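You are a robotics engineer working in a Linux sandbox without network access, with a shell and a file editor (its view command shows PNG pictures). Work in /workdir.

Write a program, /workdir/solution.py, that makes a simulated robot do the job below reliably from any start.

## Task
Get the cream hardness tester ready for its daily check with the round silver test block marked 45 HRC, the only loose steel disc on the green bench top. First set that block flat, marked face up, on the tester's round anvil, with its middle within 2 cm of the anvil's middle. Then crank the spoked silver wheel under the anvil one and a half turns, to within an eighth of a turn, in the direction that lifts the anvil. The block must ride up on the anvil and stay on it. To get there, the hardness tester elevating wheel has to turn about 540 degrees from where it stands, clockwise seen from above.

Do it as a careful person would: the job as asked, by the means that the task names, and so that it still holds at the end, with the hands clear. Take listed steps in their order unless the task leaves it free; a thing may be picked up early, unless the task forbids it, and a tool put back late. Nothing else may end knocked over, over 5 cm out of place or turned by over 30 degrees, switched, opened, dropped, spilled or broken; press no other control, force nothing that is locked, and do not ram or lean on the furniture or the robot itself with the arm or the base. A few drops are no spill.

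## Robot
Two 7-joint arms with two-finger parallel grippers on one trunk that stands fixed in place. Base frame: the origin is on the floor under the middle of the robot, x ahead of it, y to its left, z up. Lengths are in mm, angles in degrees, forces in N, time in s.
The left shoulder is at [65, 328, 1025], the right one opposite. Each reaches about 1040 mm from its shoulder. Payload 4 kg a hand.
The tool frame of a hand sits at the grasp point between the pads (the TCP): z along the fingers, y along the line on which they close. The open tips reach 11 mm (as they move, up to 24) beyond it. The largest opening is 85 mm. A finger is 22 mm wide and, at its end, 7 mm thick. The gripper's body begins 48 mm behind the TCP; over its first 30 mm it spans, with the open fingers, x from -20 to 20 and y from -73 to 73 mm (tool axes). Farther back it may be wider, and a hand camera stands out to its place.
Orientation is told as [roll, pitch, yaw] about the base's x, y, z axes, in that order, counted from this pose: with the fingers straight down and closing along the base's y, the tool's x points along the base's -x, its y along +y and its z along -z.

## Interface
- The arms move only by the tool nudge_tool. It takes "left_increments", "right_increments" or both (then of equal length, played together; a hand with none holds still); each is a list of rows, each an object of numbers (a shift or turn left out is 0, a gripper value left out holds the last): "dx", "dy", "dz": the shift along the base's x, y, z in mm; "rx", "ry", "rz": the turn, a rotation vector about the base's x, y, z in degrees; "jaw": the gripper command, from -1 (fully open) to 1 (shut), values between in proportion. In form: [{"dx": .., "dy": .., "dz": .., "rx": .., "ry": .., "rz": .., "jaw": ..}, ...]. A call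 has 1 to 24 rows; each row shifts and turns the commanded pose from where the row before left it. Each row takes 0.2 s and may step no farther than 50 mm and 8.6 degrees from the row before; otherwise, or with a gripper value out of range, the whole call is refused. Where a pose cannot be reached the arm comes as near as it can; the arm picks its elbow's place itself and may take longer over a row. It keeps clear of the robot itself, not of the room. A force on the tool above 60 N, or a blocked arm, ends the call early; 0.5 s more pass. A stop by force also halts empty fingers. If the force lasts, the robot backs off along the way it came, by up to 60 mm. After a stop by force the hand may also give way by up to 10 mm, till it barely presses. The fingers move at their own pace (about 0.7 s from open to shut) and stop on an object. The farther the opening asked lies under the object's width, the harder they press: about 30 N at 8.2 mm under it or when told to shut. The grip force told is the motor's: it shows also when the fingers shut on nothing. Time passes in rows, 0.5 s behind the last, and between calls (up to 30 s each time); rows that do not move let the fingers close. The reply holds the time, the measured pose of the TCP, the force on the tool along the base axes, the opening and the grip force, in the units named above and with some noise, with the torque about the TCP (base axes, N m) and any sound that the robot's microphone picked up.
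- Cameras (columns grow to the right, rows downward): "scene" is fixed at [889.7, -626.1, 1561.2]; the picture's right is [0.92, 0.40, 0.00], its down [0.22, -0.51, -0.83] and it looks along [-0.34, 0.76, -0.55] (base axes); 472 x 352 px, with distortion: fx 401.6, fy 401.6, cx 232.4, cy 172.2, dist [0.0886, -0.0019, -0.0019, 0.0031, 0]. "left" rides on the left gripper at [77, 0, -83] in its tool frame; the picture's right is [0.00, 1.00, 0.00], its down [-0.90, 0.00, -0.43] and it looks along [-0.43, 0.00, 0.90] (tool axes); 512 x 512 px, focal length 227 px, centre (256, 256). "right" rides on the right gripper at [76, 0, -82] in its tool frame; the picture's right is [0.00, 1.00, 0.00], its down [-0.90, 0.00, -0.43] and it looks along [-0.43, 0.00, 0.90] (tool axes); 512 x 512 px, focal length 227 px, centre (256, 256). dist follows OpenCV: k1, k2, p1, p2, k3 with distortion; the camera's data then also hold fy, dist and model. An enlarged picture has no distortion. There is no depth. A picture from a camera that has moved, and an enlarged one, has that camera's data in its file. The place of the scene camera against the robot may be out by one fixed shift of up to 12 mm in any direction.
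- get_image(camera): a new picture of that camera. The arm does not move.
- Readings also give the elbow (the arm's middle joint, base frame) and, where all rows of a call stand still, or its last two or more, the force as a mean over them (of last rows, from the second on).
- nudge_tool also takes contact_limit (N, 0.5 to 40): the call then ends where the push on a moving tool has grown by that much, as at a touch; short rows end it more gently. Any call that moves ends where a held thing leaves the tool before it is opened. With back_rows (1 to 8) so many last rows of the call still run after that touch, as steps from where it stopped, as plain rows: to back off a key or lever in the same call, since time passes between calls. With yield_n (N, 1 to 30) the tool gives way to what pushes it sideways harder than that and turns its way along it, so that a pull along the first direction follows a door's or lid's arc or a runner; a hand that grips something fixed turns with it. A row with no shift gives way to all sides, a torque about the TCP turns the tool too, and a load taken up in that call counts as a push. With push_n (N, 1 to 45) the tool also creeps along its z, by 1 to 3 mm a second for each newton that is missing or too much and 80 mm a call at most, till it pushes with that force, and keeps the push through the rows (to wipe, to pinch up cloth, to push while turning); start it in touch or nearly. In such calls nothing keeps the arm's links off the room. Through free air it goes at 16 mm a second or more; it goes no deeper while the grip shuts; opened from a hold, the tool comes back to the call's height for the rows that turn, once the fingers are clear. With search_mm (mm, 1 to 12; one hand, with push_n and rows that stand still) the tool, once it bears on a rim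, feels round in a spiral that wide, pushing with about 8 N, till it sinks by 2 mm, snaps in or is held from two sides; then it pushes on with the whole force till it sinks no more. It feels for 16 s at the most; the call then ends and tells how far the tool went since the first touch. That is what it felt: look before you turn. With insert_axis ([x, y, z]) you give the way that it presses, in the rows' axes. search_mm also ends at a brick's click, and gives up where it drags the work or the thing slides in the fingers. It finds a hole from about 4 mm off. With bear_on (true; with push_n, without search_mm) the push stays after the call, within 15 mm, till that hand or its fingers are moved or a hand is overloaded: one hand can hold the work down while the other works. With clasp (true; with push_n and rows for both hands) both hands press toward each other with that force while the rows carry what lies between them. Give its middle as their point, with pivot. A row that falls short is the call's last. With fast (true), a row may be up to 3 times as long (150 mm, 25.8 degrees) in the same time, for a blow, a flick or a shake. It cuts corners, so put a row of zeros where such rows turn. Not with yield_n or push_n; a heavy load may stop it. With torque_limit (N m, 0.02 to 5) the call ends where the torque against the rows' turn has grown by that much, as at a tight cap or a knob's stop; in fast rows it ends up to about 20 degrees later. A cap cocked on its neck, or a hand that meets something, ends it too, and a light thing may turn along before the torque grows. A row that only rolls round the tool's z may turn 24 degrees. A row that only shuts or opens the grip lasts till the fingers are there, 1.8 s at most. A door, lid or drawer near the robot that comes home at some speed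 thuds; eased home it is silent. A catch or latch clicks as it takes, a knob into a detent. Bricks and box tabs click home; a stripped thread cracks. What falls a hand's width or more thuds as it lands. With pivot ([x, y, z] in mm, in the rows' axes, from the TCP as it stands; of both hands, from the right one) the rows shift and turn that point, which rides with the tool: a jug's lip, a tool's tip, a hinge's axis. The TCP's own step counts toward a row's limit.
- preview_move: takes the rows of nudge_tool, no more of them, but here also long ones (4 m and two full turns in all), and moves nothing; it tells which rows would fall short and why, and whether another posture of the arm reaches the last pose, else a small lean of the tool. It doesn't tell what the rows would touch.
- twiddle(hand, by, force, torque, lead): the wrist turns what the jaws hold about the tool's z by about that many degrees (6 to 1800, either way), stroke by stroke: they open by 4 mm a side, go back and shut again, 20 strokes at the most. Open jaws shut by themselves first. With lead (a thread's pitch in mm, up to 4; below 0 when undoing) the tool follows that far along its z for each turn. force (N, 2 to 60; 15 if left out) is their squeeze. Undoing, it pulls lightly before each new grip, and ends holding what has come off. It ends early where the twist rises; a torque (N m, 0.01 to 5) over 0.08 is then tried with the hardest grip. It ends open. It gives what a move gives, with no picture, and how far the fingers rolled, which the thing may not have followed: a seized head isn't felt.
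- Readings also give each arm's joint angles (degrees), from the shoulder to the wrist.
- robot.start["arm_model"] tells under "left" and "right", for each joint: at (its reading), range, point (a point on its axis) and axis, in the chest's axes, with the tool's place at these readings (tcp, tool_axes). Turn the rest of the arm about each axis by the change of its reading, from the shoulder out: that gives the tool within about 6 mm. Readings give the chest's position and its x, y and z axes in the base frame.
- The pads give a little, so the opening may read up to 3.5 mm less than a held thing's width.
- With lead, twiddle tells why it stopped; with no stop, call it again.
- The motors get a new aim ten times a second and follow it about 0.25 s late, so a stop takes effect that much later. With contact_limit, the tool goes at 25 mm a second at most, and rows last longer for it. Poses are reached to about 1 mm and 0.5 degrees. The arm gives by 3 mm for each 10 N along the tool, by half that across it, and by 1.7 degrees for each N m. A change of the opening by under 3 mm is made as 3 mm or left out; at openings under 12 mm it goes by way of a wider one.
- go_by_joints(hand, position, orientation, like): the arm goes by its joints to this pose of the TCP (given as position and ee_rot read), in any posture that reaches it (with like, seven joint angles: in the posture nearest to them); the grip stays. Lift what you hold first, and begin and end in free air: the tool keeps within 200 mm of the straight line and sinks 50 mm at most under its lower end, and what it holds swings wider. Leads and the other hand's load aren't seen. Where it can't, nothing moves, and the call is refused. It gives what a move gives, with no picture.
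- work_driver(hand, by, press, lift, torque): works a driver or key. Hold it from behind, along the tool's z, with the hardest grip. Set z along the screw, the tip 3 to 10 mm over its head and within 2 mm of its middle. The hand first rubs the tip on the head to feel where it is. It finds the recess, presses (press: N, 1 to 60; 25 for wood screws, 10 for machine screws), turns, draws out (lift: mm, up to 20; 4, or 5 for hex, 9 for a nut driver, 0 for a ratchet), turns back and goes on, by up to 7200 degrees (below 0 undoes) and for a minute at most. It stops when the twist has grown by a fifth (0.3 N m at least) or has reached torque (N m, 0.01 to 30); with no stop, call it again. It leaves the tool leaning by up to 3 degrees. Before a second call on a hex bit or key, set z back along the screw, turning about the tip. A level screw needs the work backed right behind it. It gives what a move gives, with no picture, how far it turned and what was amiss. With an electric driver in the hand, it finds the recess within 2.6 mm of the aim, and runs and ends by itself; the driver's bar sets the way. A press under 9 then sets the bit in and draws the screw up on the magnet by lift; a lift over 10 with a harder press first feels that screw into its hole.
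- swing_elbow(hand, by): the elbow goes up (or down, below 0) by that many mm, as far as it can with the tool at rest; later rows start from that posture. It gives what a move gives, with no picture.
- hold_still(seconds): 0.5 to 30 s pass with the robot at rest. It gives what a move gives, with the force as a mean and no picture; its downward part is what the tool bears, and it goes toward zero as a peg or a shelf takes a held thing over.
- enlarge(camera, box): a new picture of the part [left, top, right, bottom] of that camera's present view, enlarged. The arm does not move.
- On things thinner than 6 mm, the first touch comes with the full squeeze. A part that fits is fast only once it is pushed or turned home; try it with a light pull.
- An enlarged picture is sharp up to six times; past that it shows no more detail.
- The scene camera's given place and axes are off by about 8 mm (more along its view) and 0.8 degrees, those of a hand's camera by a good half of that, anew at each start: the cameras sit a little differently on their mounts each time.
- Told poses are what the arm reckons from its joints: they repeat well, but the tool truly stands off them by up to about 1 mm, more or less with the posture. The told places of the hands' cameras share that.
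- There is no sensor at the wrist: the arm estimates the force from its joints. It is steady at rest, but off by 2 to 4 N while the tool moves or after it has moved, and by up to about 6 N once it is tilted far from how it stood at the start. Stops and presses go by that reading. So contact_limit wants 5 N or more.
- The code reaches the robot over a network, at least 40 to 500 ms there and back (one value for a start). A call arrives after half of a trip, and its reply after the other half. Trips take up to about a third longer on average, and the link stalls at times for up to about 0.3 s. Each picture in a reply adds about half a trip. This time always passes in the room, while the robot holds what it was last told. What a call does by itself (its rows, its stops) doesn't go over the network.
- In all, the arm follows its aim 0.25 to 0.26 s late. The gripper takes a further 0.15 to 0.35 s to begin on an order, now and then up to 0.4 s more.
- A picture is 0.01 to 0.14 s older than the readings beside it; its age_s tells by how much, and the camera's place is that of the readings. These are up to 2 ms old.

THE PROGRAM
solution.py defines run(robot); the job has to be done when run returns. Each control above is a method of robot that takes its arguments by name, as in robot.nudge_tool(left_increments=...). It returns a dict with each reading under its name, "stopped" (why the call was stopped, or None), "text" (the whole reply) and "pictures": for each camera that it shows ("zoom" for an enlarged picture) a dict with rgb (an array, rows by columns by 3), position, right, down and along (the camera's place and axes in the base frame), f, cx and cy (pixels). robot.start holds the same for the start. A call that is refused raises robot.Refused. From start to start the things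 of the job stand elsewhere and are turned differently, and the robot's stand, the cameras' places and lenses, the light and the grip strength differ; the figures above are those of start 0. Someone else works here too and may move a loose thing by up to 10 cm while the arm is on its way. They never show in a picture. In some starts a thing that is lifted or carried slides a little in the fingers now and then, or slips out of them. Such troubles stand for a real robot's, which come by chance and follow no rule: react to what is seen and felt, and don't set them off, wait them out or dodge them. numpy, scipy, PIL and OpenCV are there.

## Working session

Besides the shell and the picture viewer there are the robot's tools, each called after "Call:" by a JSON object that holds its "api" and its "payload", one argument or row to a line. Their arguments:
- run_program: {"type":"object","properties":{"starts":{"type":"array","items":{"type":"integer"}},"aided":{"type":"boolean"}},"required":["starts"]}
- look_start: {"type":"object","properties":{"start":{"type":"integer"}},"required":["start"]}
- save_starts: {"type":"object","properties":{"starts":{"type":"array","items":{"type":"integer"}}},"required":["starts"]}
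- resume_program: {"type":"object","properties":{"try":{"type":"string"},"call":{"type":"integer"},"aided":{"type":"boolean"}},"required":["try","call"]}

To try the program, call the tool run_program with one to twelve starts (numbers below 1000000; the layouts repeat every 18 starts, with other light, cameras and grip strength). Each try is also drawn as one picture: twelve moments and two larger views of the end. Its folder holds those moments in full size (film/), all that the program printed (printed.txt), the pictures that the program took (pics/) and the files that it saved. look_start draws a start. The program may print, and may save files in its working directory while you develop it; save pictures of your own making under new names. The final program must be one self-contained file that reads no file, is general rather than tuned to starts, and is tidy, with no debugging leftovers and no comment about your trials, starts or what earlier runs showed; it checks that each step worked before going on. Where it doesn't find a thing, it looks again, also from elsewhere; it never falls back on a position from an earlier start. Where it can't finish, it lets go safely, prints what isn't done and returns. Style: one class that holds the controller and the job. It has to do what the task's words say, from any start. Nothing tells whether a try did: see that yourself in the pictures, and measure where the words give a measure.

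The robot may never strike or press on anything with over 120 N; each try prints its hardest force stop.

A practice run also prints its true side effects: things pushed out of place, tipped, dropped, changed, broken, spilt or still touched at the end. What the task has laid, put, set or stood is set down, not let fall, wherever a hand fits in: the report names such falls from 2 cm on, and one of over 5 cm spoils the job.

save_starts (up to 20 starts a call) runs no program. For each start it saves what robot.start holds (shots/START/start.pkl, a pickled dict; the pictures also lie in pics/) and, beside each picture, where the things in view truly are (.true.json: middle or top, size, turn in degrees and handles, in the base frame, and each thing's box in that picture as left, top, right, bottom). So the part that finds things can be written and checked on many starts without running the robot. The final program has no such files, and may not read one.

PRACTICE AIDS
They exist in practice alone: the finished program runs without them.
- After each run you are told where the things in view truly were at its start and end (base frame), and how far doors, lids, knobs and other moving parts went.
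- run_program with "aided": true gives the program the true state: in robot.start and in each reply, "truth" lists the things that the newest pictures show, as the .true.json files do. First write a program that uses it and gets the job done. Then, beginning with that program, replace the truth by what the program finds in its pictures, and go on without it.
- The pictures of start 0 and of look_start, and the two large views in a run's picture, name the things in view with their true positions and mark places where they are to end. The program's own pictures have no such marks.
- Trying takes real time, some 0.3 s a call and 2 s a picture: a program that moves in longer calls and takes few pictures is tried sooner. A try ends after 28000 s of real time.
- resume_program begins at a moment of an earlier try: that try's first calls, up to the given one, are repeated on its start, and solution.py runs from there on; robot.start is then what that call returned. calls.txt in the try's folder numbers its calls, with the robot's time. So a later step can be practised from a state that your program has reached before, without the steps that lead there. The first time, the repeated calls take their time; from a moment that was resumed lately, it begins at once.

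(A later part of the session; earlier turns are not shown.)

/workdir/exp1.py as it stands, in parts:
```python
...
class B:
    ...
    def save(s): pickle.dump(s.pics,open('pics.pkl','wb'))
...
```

View /workdir/runs/016_start101/film.png

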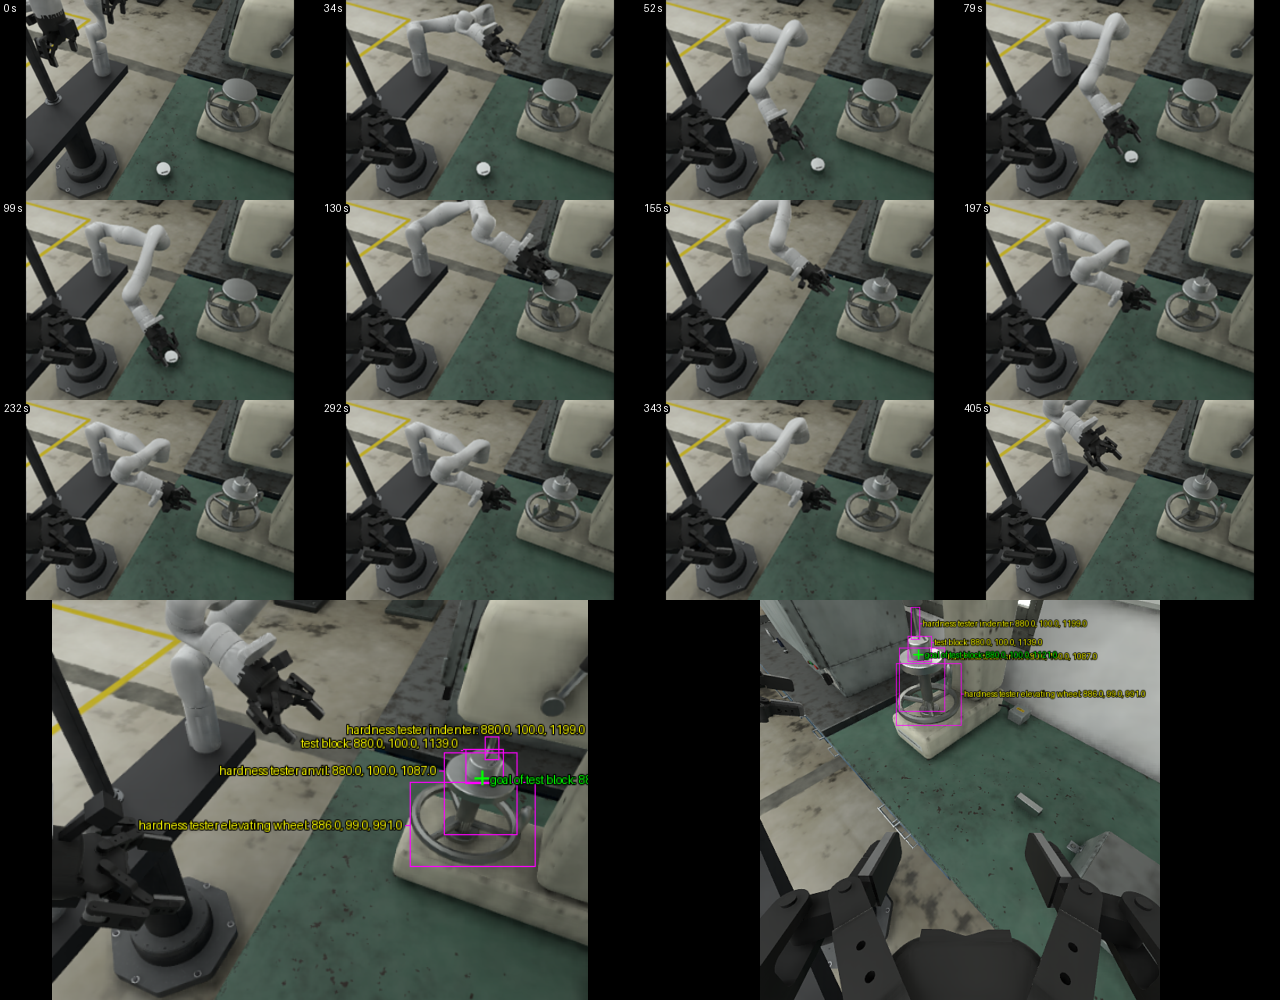

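```bash
cd /workdir && ls runs/016_start101 && sed -n 1,140p runs/016_start101/calls.txt | cut -c1-170
```

```text
calls.txt
film
film.png
pics
printed.txt
solution.py
1 7.3 s go_by_joints
2 19.8 s go_by_joints
3 20.6 s nudge_tool
4 20.6 s get_image
5 20.8 s get_image
6 27.7 s nudge_tool
7 28.9 s swing_elbow
8 28.9 s enlarge
9 33.7 s nudge_tool
10 36.2 s swing_elbow
11 36.3 s enlarge
12 39.1 s nudge_tool
13 40.4 s swing_elbow
14 40.5 s enlarge
15 41.1 s enlarge
16 43.6 s nudge_tool
17 43.7 s enlarge
18 43.8 s enlarge
19 44.0 s get_image
20 44.2 s get_image
21 47.1 s nudge_tool
22 48.2 s swing_elbow
23 48.3 s enlarge
24 52.5 s nudge_tool
25 52.5 s enlarge
26 53.4 s nudge_tool
27 55.1 s nudge_tool
28 56.1 s swing_elbow
29 58.9 s nudge_tool
30 60.2 s swing_elbow
31 60.3 s enlarge
32 60.4 s enlarge
33 60.7 s get_image
34 60.8 s get_image
35 63.4 s nudge_tool
36 64.6 s swing_elbow
37 64.7 s enlarge
38 68.8 s nudge_tool
39 68.9 s enlarge
40 72.9 s nudge_tool
41 74.8 s nudge_tool
42 74.8 s enlarge
43 77.2 s nudge_tool
44 79.0 s nudge_tool
45 80.7 s nudge_tool
46 83.3 s nudge_tool
47 84.5 s swing_elbow
48 84.6 s enlarge
49 84.7 s enlarge
50 85.0 s get_image
51 85.2 s get_image
52 87.7 s nudge_tool
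53 88.8 s swing_elbow
54 88.9 s enlarge
55 93.1 s nudge_tool
56 93.2 s enlarge
57 97.1 s nudge_tool
58 99.0 s nudge_tool
59 99.0 s enlarge
60 101.9 s nudge_tool
61 103.7 s nudge_tool
62 105.5 s nudge_tool
63 107.8 s nudge_tool
64 108.9 s swing_elbow
65 109.0 s enlarge
66 109.1 s enlarge
67 109.4 s get_image
68 109.6 s get_image
69 112.0 s nudge_tool
70 113.1 s swing_elbow
71 113.1 s enlarge
72 117.3 s nudge_tool
73 117.3 s enlarge
74 121.3 s nudge_tool
75 123.2 s nudge_tool
76 123.2 s enlarge
77 126.3 s nudge_tool
78 130.2 s nudge_tool
79 134.0 s nudge_tool
80 136.4 s nudge_tool
81 139.0 s nudge_tool
82 141.5 s nudge_tool
83 142.3 s nudge_tool
84 144.0 s nudge_tool
85 146.4 s nudge_tool
86 147.8 s swing_elbow
87 147.8 s enlarge
88 148.0 s enlarge
89 150.0 s nudge_tool
90 150.1 s enlarge
91 150.2 s enlarge
92 154.6 s nudge_tool
93 156.8 s swing_elbow
94 158.6 s nudge_tool
95 159.6 s swing_elbow
96 163.2 s nudge_tool
97 164.5 s nudge_tool
98 166.3 s nudge_tool
99 167.9 s nudge_tool
100 168.8 s swing_elbow
101 170.8 s nudge_tool
102 170.8 s enlarge
103 170.9 s enlarge
104 175.4 s nudge_tool
105 177.0 s swing_elbow
106 180.6 s nudge_tool
107 181.8 s nudge_tool
108 186.8 s nudge_tool
109 188.6 s nudge_tool
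110 189.7 s swing_elbow
111 191.0 s nudge_tool
112 191.9 s nudge_tool
113 191.9 s enlarge
114 192.1 s enlarge
115 195.8 s nudge_tool
116 197.3 s swing_elbow
117 200.8 s nudge_tool
118 202.2 s nudge_tool
119 207.2 s nudge_tool
120 208.8 s nudge_tool
121 209.8 s swing_elbow
122 211.0 s nudge_tool
123 212.0 s nudge_tool
124 212.0 s enlarge
125 212.2 s enlarge
126 214.2 s nudge_tool
127 215.2 s swing_elbow
128 218.8 s nudge_tool
129 220.0 s nudge_tool
130 222.4 s nudge_tool
131 224.0 s nudge_tool
132 225.0 s swing_elbow
133 226.9 s nudge_tool
134 227.0 s enlarge
135 227.1 s enlarge
136 230.8 s nudge_tool
137 232.3 s swing_elbow
138 235.8 s nudge_tool
139 237.2 s nudge_tool
140 242.2 s nudge_tool
```

```bash
cd /workdir && cat > cnt.py <<'E'
import sys,glob,re
for d in sorted(glob.glob(f'runs/{sys.argv[1]}_start*')):
    calls=[l.split() for l in open(d+'/calls.txt')]
    m={'go_by_joints':'J','nudge_tool':'n','get_image':'G','swing_elbow':'s','enlarge':'e'}
    s=''.join(m.get(c[3],'?') for c in calls)
    i=s.find('eeGG')
    # cut at cranking
    print(d[-8:], s[i:i+95])
E
python3 cnt.py 016; ls runs/016_start101/pics | head -70 | tr '\n' ' '
```

```text
start100 eeGGnsenennsnseeGGnenennennnnnnnnsnseeneensnsnnnnsneensnnnnneensnnnnneensnnnnsneensnnnnneensnnn
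start101 eeGGnsenennsnseeGGnsenennennnnseeGGnsenennennnnseeGGnsenennennnnnnnnnseeneensnsnnnnsneensnnnnsn
start102 eeGGnsenennennnsnseeGGnsenennennnnnnnnsnseeneensnsnnnnsneensnnnnneensnnnnnneensnnnnneensnnnnnee
start103 eeGGnenennneeGGnsenennennnneeGGnsenennennnneeGGnsenennennnnnnnnnseeneensnsnnnnsneensnnnnsnneens
start104 eeGGnsenennennnnnnnnsnseeneensnsnnnnsneensnnnnsnneensnnnnsnneensnnnnneensnnnnsnneensnnnnsnneens
start105 eeGGnsenennennnnnnnnsnseeneensnsnnnnneensnnnnsnneensnnnnsnneensnnnnsneensnnnnsneensnnnnsneensnn
start106 eeGGnsenennsnseeGGnenennennnnnnnnsnseeneensnnnnnsneensnnnnnneensnnnnsneensnnnnsneensnnnnneensnn
start107 eeGGnsenennennnnseeGGnsenennennnnnnnnsnseeneensnsnnnnsneensnnnnnneensnnnnnneensnnnnsneensnnnnnn
start108 eeGGnsenennennnnnnnnsnseeneensnsnnnnsneensnnnnsnneensnnnnsnneensnnnnsneensnnnnsneensnnnnneensnn
start109 eeGGnsenennneeGGnsenennennnnsnseeGGnenennennnnnnnnsnseeneensnsnnnnsneensnnnnneensnnnnneensnnnns
000_left.json 000_left.png 000_right.json 000_right.png 000_scene.json 000_scene.png 006_left.json 006_left.png 007_right.json 007_right.png 011_zoom.json 011_zoom.png 015_zoom.json 015_zoom.png 019_zoom.json 019_zoom.png 020_zoom.json 020_zoom.png 022_zoom.json 022_zoom.png 023_zoom.json 023_zoom.png 024_left.json 024_left.png 025_right.json 025_right.png 029_zoom.json 029_zoom.png 032_zoom.json 032_zoom.png 039_zoom.json 039_zoom.png 040_zoom.json 040_zoom.png 041_left.json 041_left.png 042_right.json 042_right.png 046_zoom.json 046_zoom.png 048_zoom.json 048_zoom.png 052_zoom.json 052_zoom.png 060_zoom.json 060_zoom.png 061_zoom.json 061_zoom.png 062_left.json 062_left.png 063_right.json 063_right.png 066_zoom.json 066_zoom.png 069_zoom.json 069_zoom.png 073_zoom.json 073_zoom.png 080_zoom.json 080_zoom.png 081_zoom.json 081_zoom.png 082_left.json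 082_left.png 083_right.json 083_right.png 087_zoom.json 087_zoom.png 089_zoom.json 089_zoom.png 
```

```bash
cd /workdir && python3 - <<'E'
import glob
from PIL import Image, ImageDraw
W=Image.new('RGB',(5*300,2*300))
for k,d in enumerate(sorted(glob.glob('runs/016_start*'))):
    p=sorted(glob.glob(d+'/pics/*.png'))
    print(d,len(p),p[-2:])
    im=Image.open(p[-2]).convert('RGB'); w,h=im.size
    im=im.crop((w*0.2,h*0.15,w*0.8,h*0.75)).resize((300,300),Image.LANCZOS)
    ImageDraw.Draw(im).text((4,4),d[-3:],fill='yellow')
    W.paste(im,((k%5)*300,(k//5)*300))
W.save('ends016.png')
E
```

```text
runs/016_start100 50 ['runs/016_start100/pics/205_zoom.png', 'runs/016_start100/pics/206_zoom.png']
runs/016_start101 68 ['runs/016_start101/pics/271_zoom.png', 'runs/016_start101/pics/272_zoom.png']
runs/016_start102 51 ['runs/016_start102/pics/209_zoom.png', 'runs/016_start102/pics/210_zoom.png']
runs/016_start103 68 ['runs/016_start103/pics/263_zoom.png', 'runs/016_start103/pics/264_zoom.png']
runs/016_start104 48 ['runs/016_start104/pics/221_zoom.png', 'runs/016_start104/pics/222_zoom.png']
runs/016_start105 46 ['runs/016_start105/pics/210_zoom.png', 'runs/016_start105/pics/212_zoom.png']
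runs/016_start106 50 ['runs/016_start106/pics/210_zoom.png', 'runs/016_start106/pics/211_zoom.png']
runs/016_start107 55 ['runs/016_start107/pics/237_zoom.png', 'runs/016_start107/pics/238_zoom.png']
runs/016_start108 46 ['runs/016_start108/pics/207_zoom.png', 'runs/016_start108/pics/208_zoom.png']
runs/016_start109 61 ['runs/016_start109/pics/243_zoom.png', 'runs/016_start109/pics/244_zoom.png']
```

View /workdir/ends016.png

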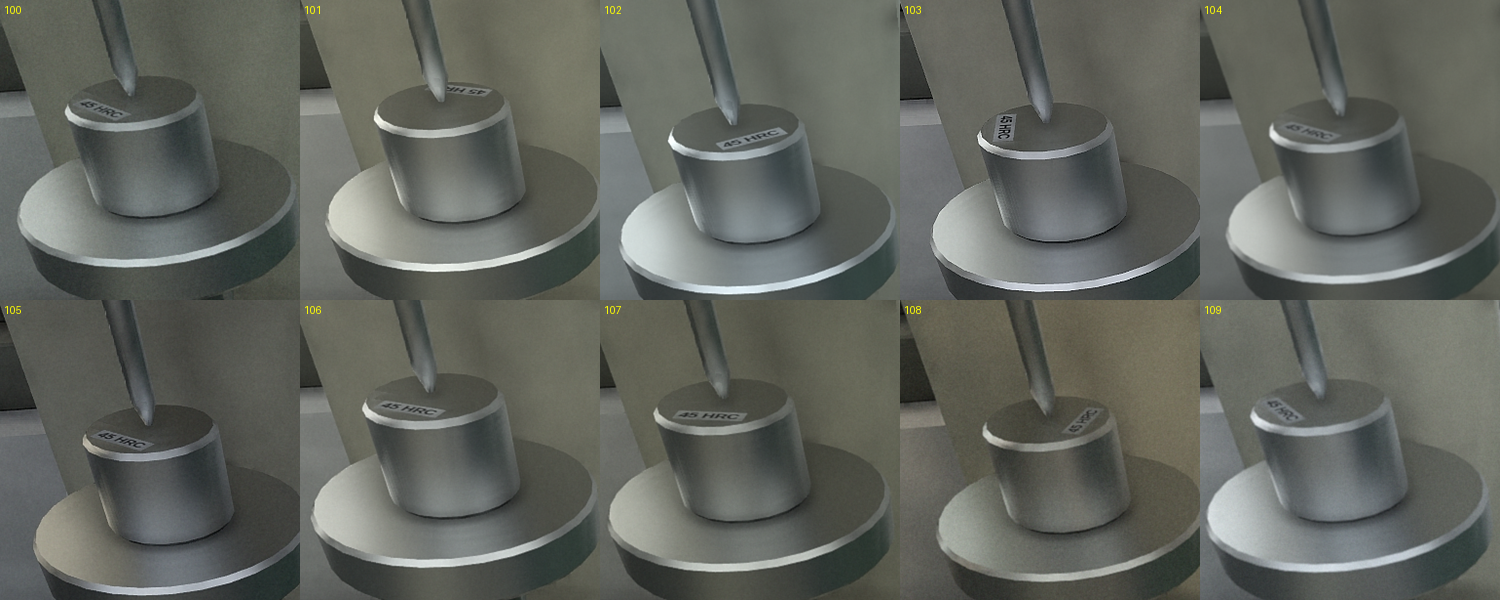

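```bash
cd /workdir && python3 - <<'E'
import glob,re
from PIL import Image, ImageDraw
rows=[]
for s in (101,102,103,107,109):
    d=f'runs/016_start{s}'
    P=sorted(glob.glob(d+'/pics/*.png'))
    P=[p for p in P if not p.split('/')[-1].startswith('000')]
    rights=[i for i,p in enumerate(P) if p.endswith('right.png')][1:]
    row=[]
    for i in rights:
        row.append(P[i])
        # last zoom of the attempt before next lookout pair
        nxt=[j for j in rights if j>i]
        end=(nxt[0]-4) if nxt else i+3
        row.append(P[end])
    rows.append((s,row))
    L=[l.split() for l in open(d+'/calls.txt')]
    print(s,[(c[1],c[3][0]) for c in L[20:75]])
n=max(len(r) for _,r in rows)
W=Image.new('RGB',(n*200,len(rows)*200))
for y,(s,row) in enumerate(rows):
    for x,p in enumerate(row):
        im=Image.open(p).convert('RGB')
        if p.endswith('right.png'): im=im.crop((90,30,420,360))
        im=im.resize((200,200),Image.LANCZOS)
        ImageDraw.Draw(im).text((3,3),f'{s} {p.split("/")[-1][:-4]}',fill='yellow')
        W.paste(im,(x*200,y*200))
W.save('slips016.png')
E
```

```text
101 [('47.1', 'n'), ('48.2', 's'), ('48.3', 'e'), ('52.5', 'n'), ('52.5', 'e'), ('53.4', 'n'), ('55.1', 'n'), ('56.1', 's'), ('58.9', 'n'), ('60.2', 's'), ('60.3', 'e'), ('60.4', 'e'), ('60.7', 'g'), ('60.8', 'g'), ('63.4', 'n'), ('64.6', 's'), ('64.7', 'e'), ('68.8', 'n'), ('68.9', 'e'), ('72.9', 'n'), ('74.8', 'n'), ('74.8', 'e'), ('77.2', 'n'), ('79.0', 'n'), ('80.7', 'n'), ('83.3', 'n'), ('84.5', 's'), ('84.6', 'e'), ('84.7', 'e'), ('85.0', 'g'), ('85.2', 'g'), ('87.7', 'n'), ('88.8', 's'), ('88.9', 'e'), ('93.1', 'n'), ('93.2', 'e'), ('97.1', 'n'), ('99.0', 'n'), ('99.0', 'e'), ('101.9', 'n'), ('103.7', 'n'), ('105.5', 'n'), ('107.8', 'n'), ('108.9', 's'), ('109.0', 'e'), ('109.1',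 'e'), ('109.4', 'g'), ('109.6', 'g'), ('112.0', 'n'), ('113.1', 's'), ('113.1', 'e'), ('117.3', 'n'), ('117.3', 'e'), ('121.3', 'n'), ('123.2', 'n')]
102 [('52.0', 'n'), ('53.2', 's'), ('53.5', 'e'), ('57.9', 'n'), ('58.1', 'e'), ('62.4', 'n'), ('64.4', 'n'), ('64.6', 'e'), ('66.6', 'n'), ('68.5', 'n'), ('70.4', 'n'), ('71.6', 's'), ('74.6', 'n'), ('76.2', 's'), ('76.4', 'e'), ('76.8', 'e'), ('77.2', 'g'), ('77.6', 'g'), ('80.6', 'n'), ('81.9', 's'), ('82.1', 'e'), ('86.5', 'n'), ('86.8', 'e'), ('91.4', 'n'), ('93.8', 'n'), ('94.0', 'e'), ('98.7', 'n'), ('102.8', 'n'), ('106.4', 'n'), ('109.0', 'n'), ('111.7', 'n'), ('113.8', 'n'), ('114.8', 'n'), ('116.7', 'n'), ('117.9', 's'), ('120.4', 'n'), ('121.9', 's'), ('122.2', 'e'), ('122.6', 'e'), ('124.6', 'n'), ('124.8', 'e'), ('125.2', 'e'), ('129.9', 'n'), ('132.2', 's'), ('134.1', 'n'), ('135.3', 's'), ('139.1', 'n'), ('140.4', 'n'), ('142.4', 'n'), ('144.2', 'n'), ('145.4', 's'), ('146.7', 'n'), ('147.0', 'e'), ('147.3', 'e'), ('151.5', 'n')]
103 [('47.2', 'g'), ('49.7', 'n'), ('49.8', 'e'), ('54.2', 'n'), ('54.4', 'e'), ('55.4', 'n'), ('57.2', 'n'), ('59.9', 'n'), ('60.0', 'e'), ('60.2', 'e'), ('60.7', 'g'), ('60.9', 'g'), ('64.0', 'n'), ('65.0', 's'), ('65.3', 'e'), ('70.4', 'n'), ('70.5', 'e'), ('74.6', 'n'), ('76.5', 'n'), ('76.7', 'e'), ('79.6', 'n'), ('81.5', 'n'), ('83.3', 'n'), ('85.7', 'n'), ('85.9', 'e'), ('86.1', 'e'), ('86.5', 'g'), ('86.7', 'g'), ('89.1', 'n'), ('90.1', 's'), ('90.2', 'e'), ('94.5', 'n'), ('94.7', 'e'), ('98.7', 'n'), ('100.7', 'n'), ('100.8', 'e'), ('103.4', 'n'), ('105.2', 'n'), ('107.1', 'n'), ('109.6', 'n'), ('109.8', 'e'), ('110.0', 'e'), ('110.4', 'g'), ('110.8', 'g'), ('113.2', 'n'), ('114.2', 's'), ('114.4', 'e'), ('118.7', 'n'), ('118.8', 'e'), ('122.9', 'n'), ('124.8', 'n'), ('125.0',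 'e'), ('127.0', 'n'), ('131.0', 'n'), ('134.7', 'n')]
107 [('44.8', 'g'), ('47.2', 'n'), ('48.2', 's'), ('48.3', 'e'), ('52.4', 'n'), ('52.5', 'e'), ('56.5', 'n'), ('58.3', 'n'), ('58.4', 'e'), ('60.1', 'n'), ('61.8', 'n'), ('63.6', 'n'), ('66.2', 'n'), ('67.4', 's'), ('67.4', 'e'), ('67.5', 'e'), ('67.8', 'g'), ('67.9', 'g'), ('70.3', 'n'), ('71.4', 's'), ('71.4', 'e'), ('75.6', 'n'), ('75.7', 'e'), ('79.6', 'n'), ('81.5', 'n'), ('81.6', 'e'), ('85.2', 'n'), ('88.3', 'n'), ('92.0', 'n'), ('95.2', 'n'), ('98.1', 'n'), ('100.5', 'n'), ('101.2', 'n'), ('103.0', 'n'), ('104.0', 's'), ('106.3', 'n'), ('107.5', 's'), ('107.7', 'e'), ('107.8', 'e'), ('109.5', 'n'), ('109.6', 'e'), ('109.7', 'e'), ('114.1', 'n'), ('116.4', 's'), ('118.1', 'n'), ('119.1', 's'), ('122.6', 'n'), ('124.0', 'n'), ('125.8', 'n'), ('127.6', 'n'), ('128.7', 's'), ('130.6', 'n'), ('130.7', 'e'), ('130.8', 'e'), ('134.7', 'n')]
109 [('47.5', 'n'), ('48.4', 's'), ('48.5', 'e'), ('52.7', 'n'), ('52.7', 'e'), ('53.6', 'n'), ('55.3', 'n'), ('57.9', 'n'), ('57.9', 'e'), ('58.0', 'e'), ('58.3', 'g'), ('58.4', 'g'), ('60.8', 'n'), ('61.8', 's'), ('61.8', 'e'), ('66.0', 'n'), ('66.0', 'e'), ('70.0', 'n'), ('72.0', 'n'), ('72.1', 'e'), ('75.7', 'n'), ('77.6', 'n'), ('79.3', 'n'), ('81.1', 'n'), ('82.3', 's'), ('83.8', 'n'), ('84.8', 's'), ('84.9', 'e'), ('85.0', 'e'), ('85.2', 'g'), ('85.3', 'g'), ('87.7', 'n'), ('87.8', 'e'), ('91.9', 'n'), ('92.0', 'e'), ('95.9', 'n'), ('97.7', 'n'), ('97.8', 'e'), ('99.2', 'n'), ('103.1', 'n'), ('106.9', 'n'), ('109.3', 'n'), ('111.6', 'n'), ('113.5', 'n'), ('114.3', 'n'), ('116.0', 'n'), ('117.0', 's'), ('119.4', 'n'), ('120.9', 's'), ('120.9', 'e'), ('121.0', 'e'), ('122.8', 'n'), ('122.9', 'e'), ('123.0', 'e'), ('127.4', 'n')]
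```

View /workdir/slips016.png

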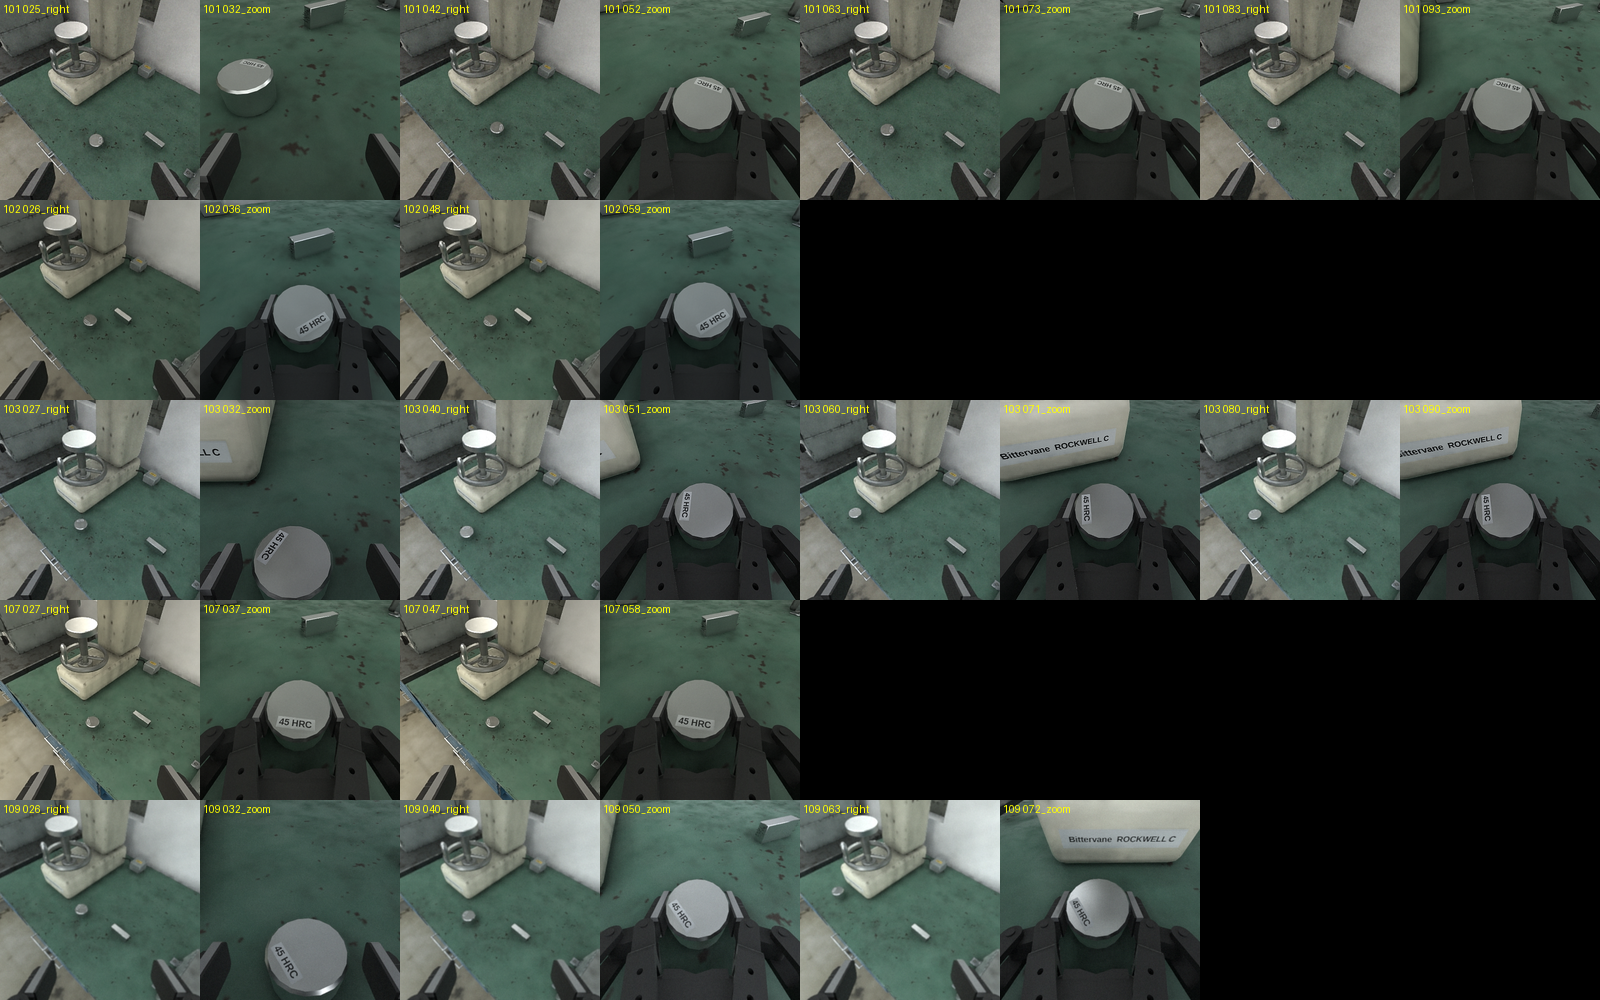

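```bash
cd /workdir && cmp solution.py runs/016_start109/solution.py && cmp solution.py final.py && echo identical && grep -nE "truth|open\(|pickle|imwrite|\.save" solution.py
```

```text
identical
```

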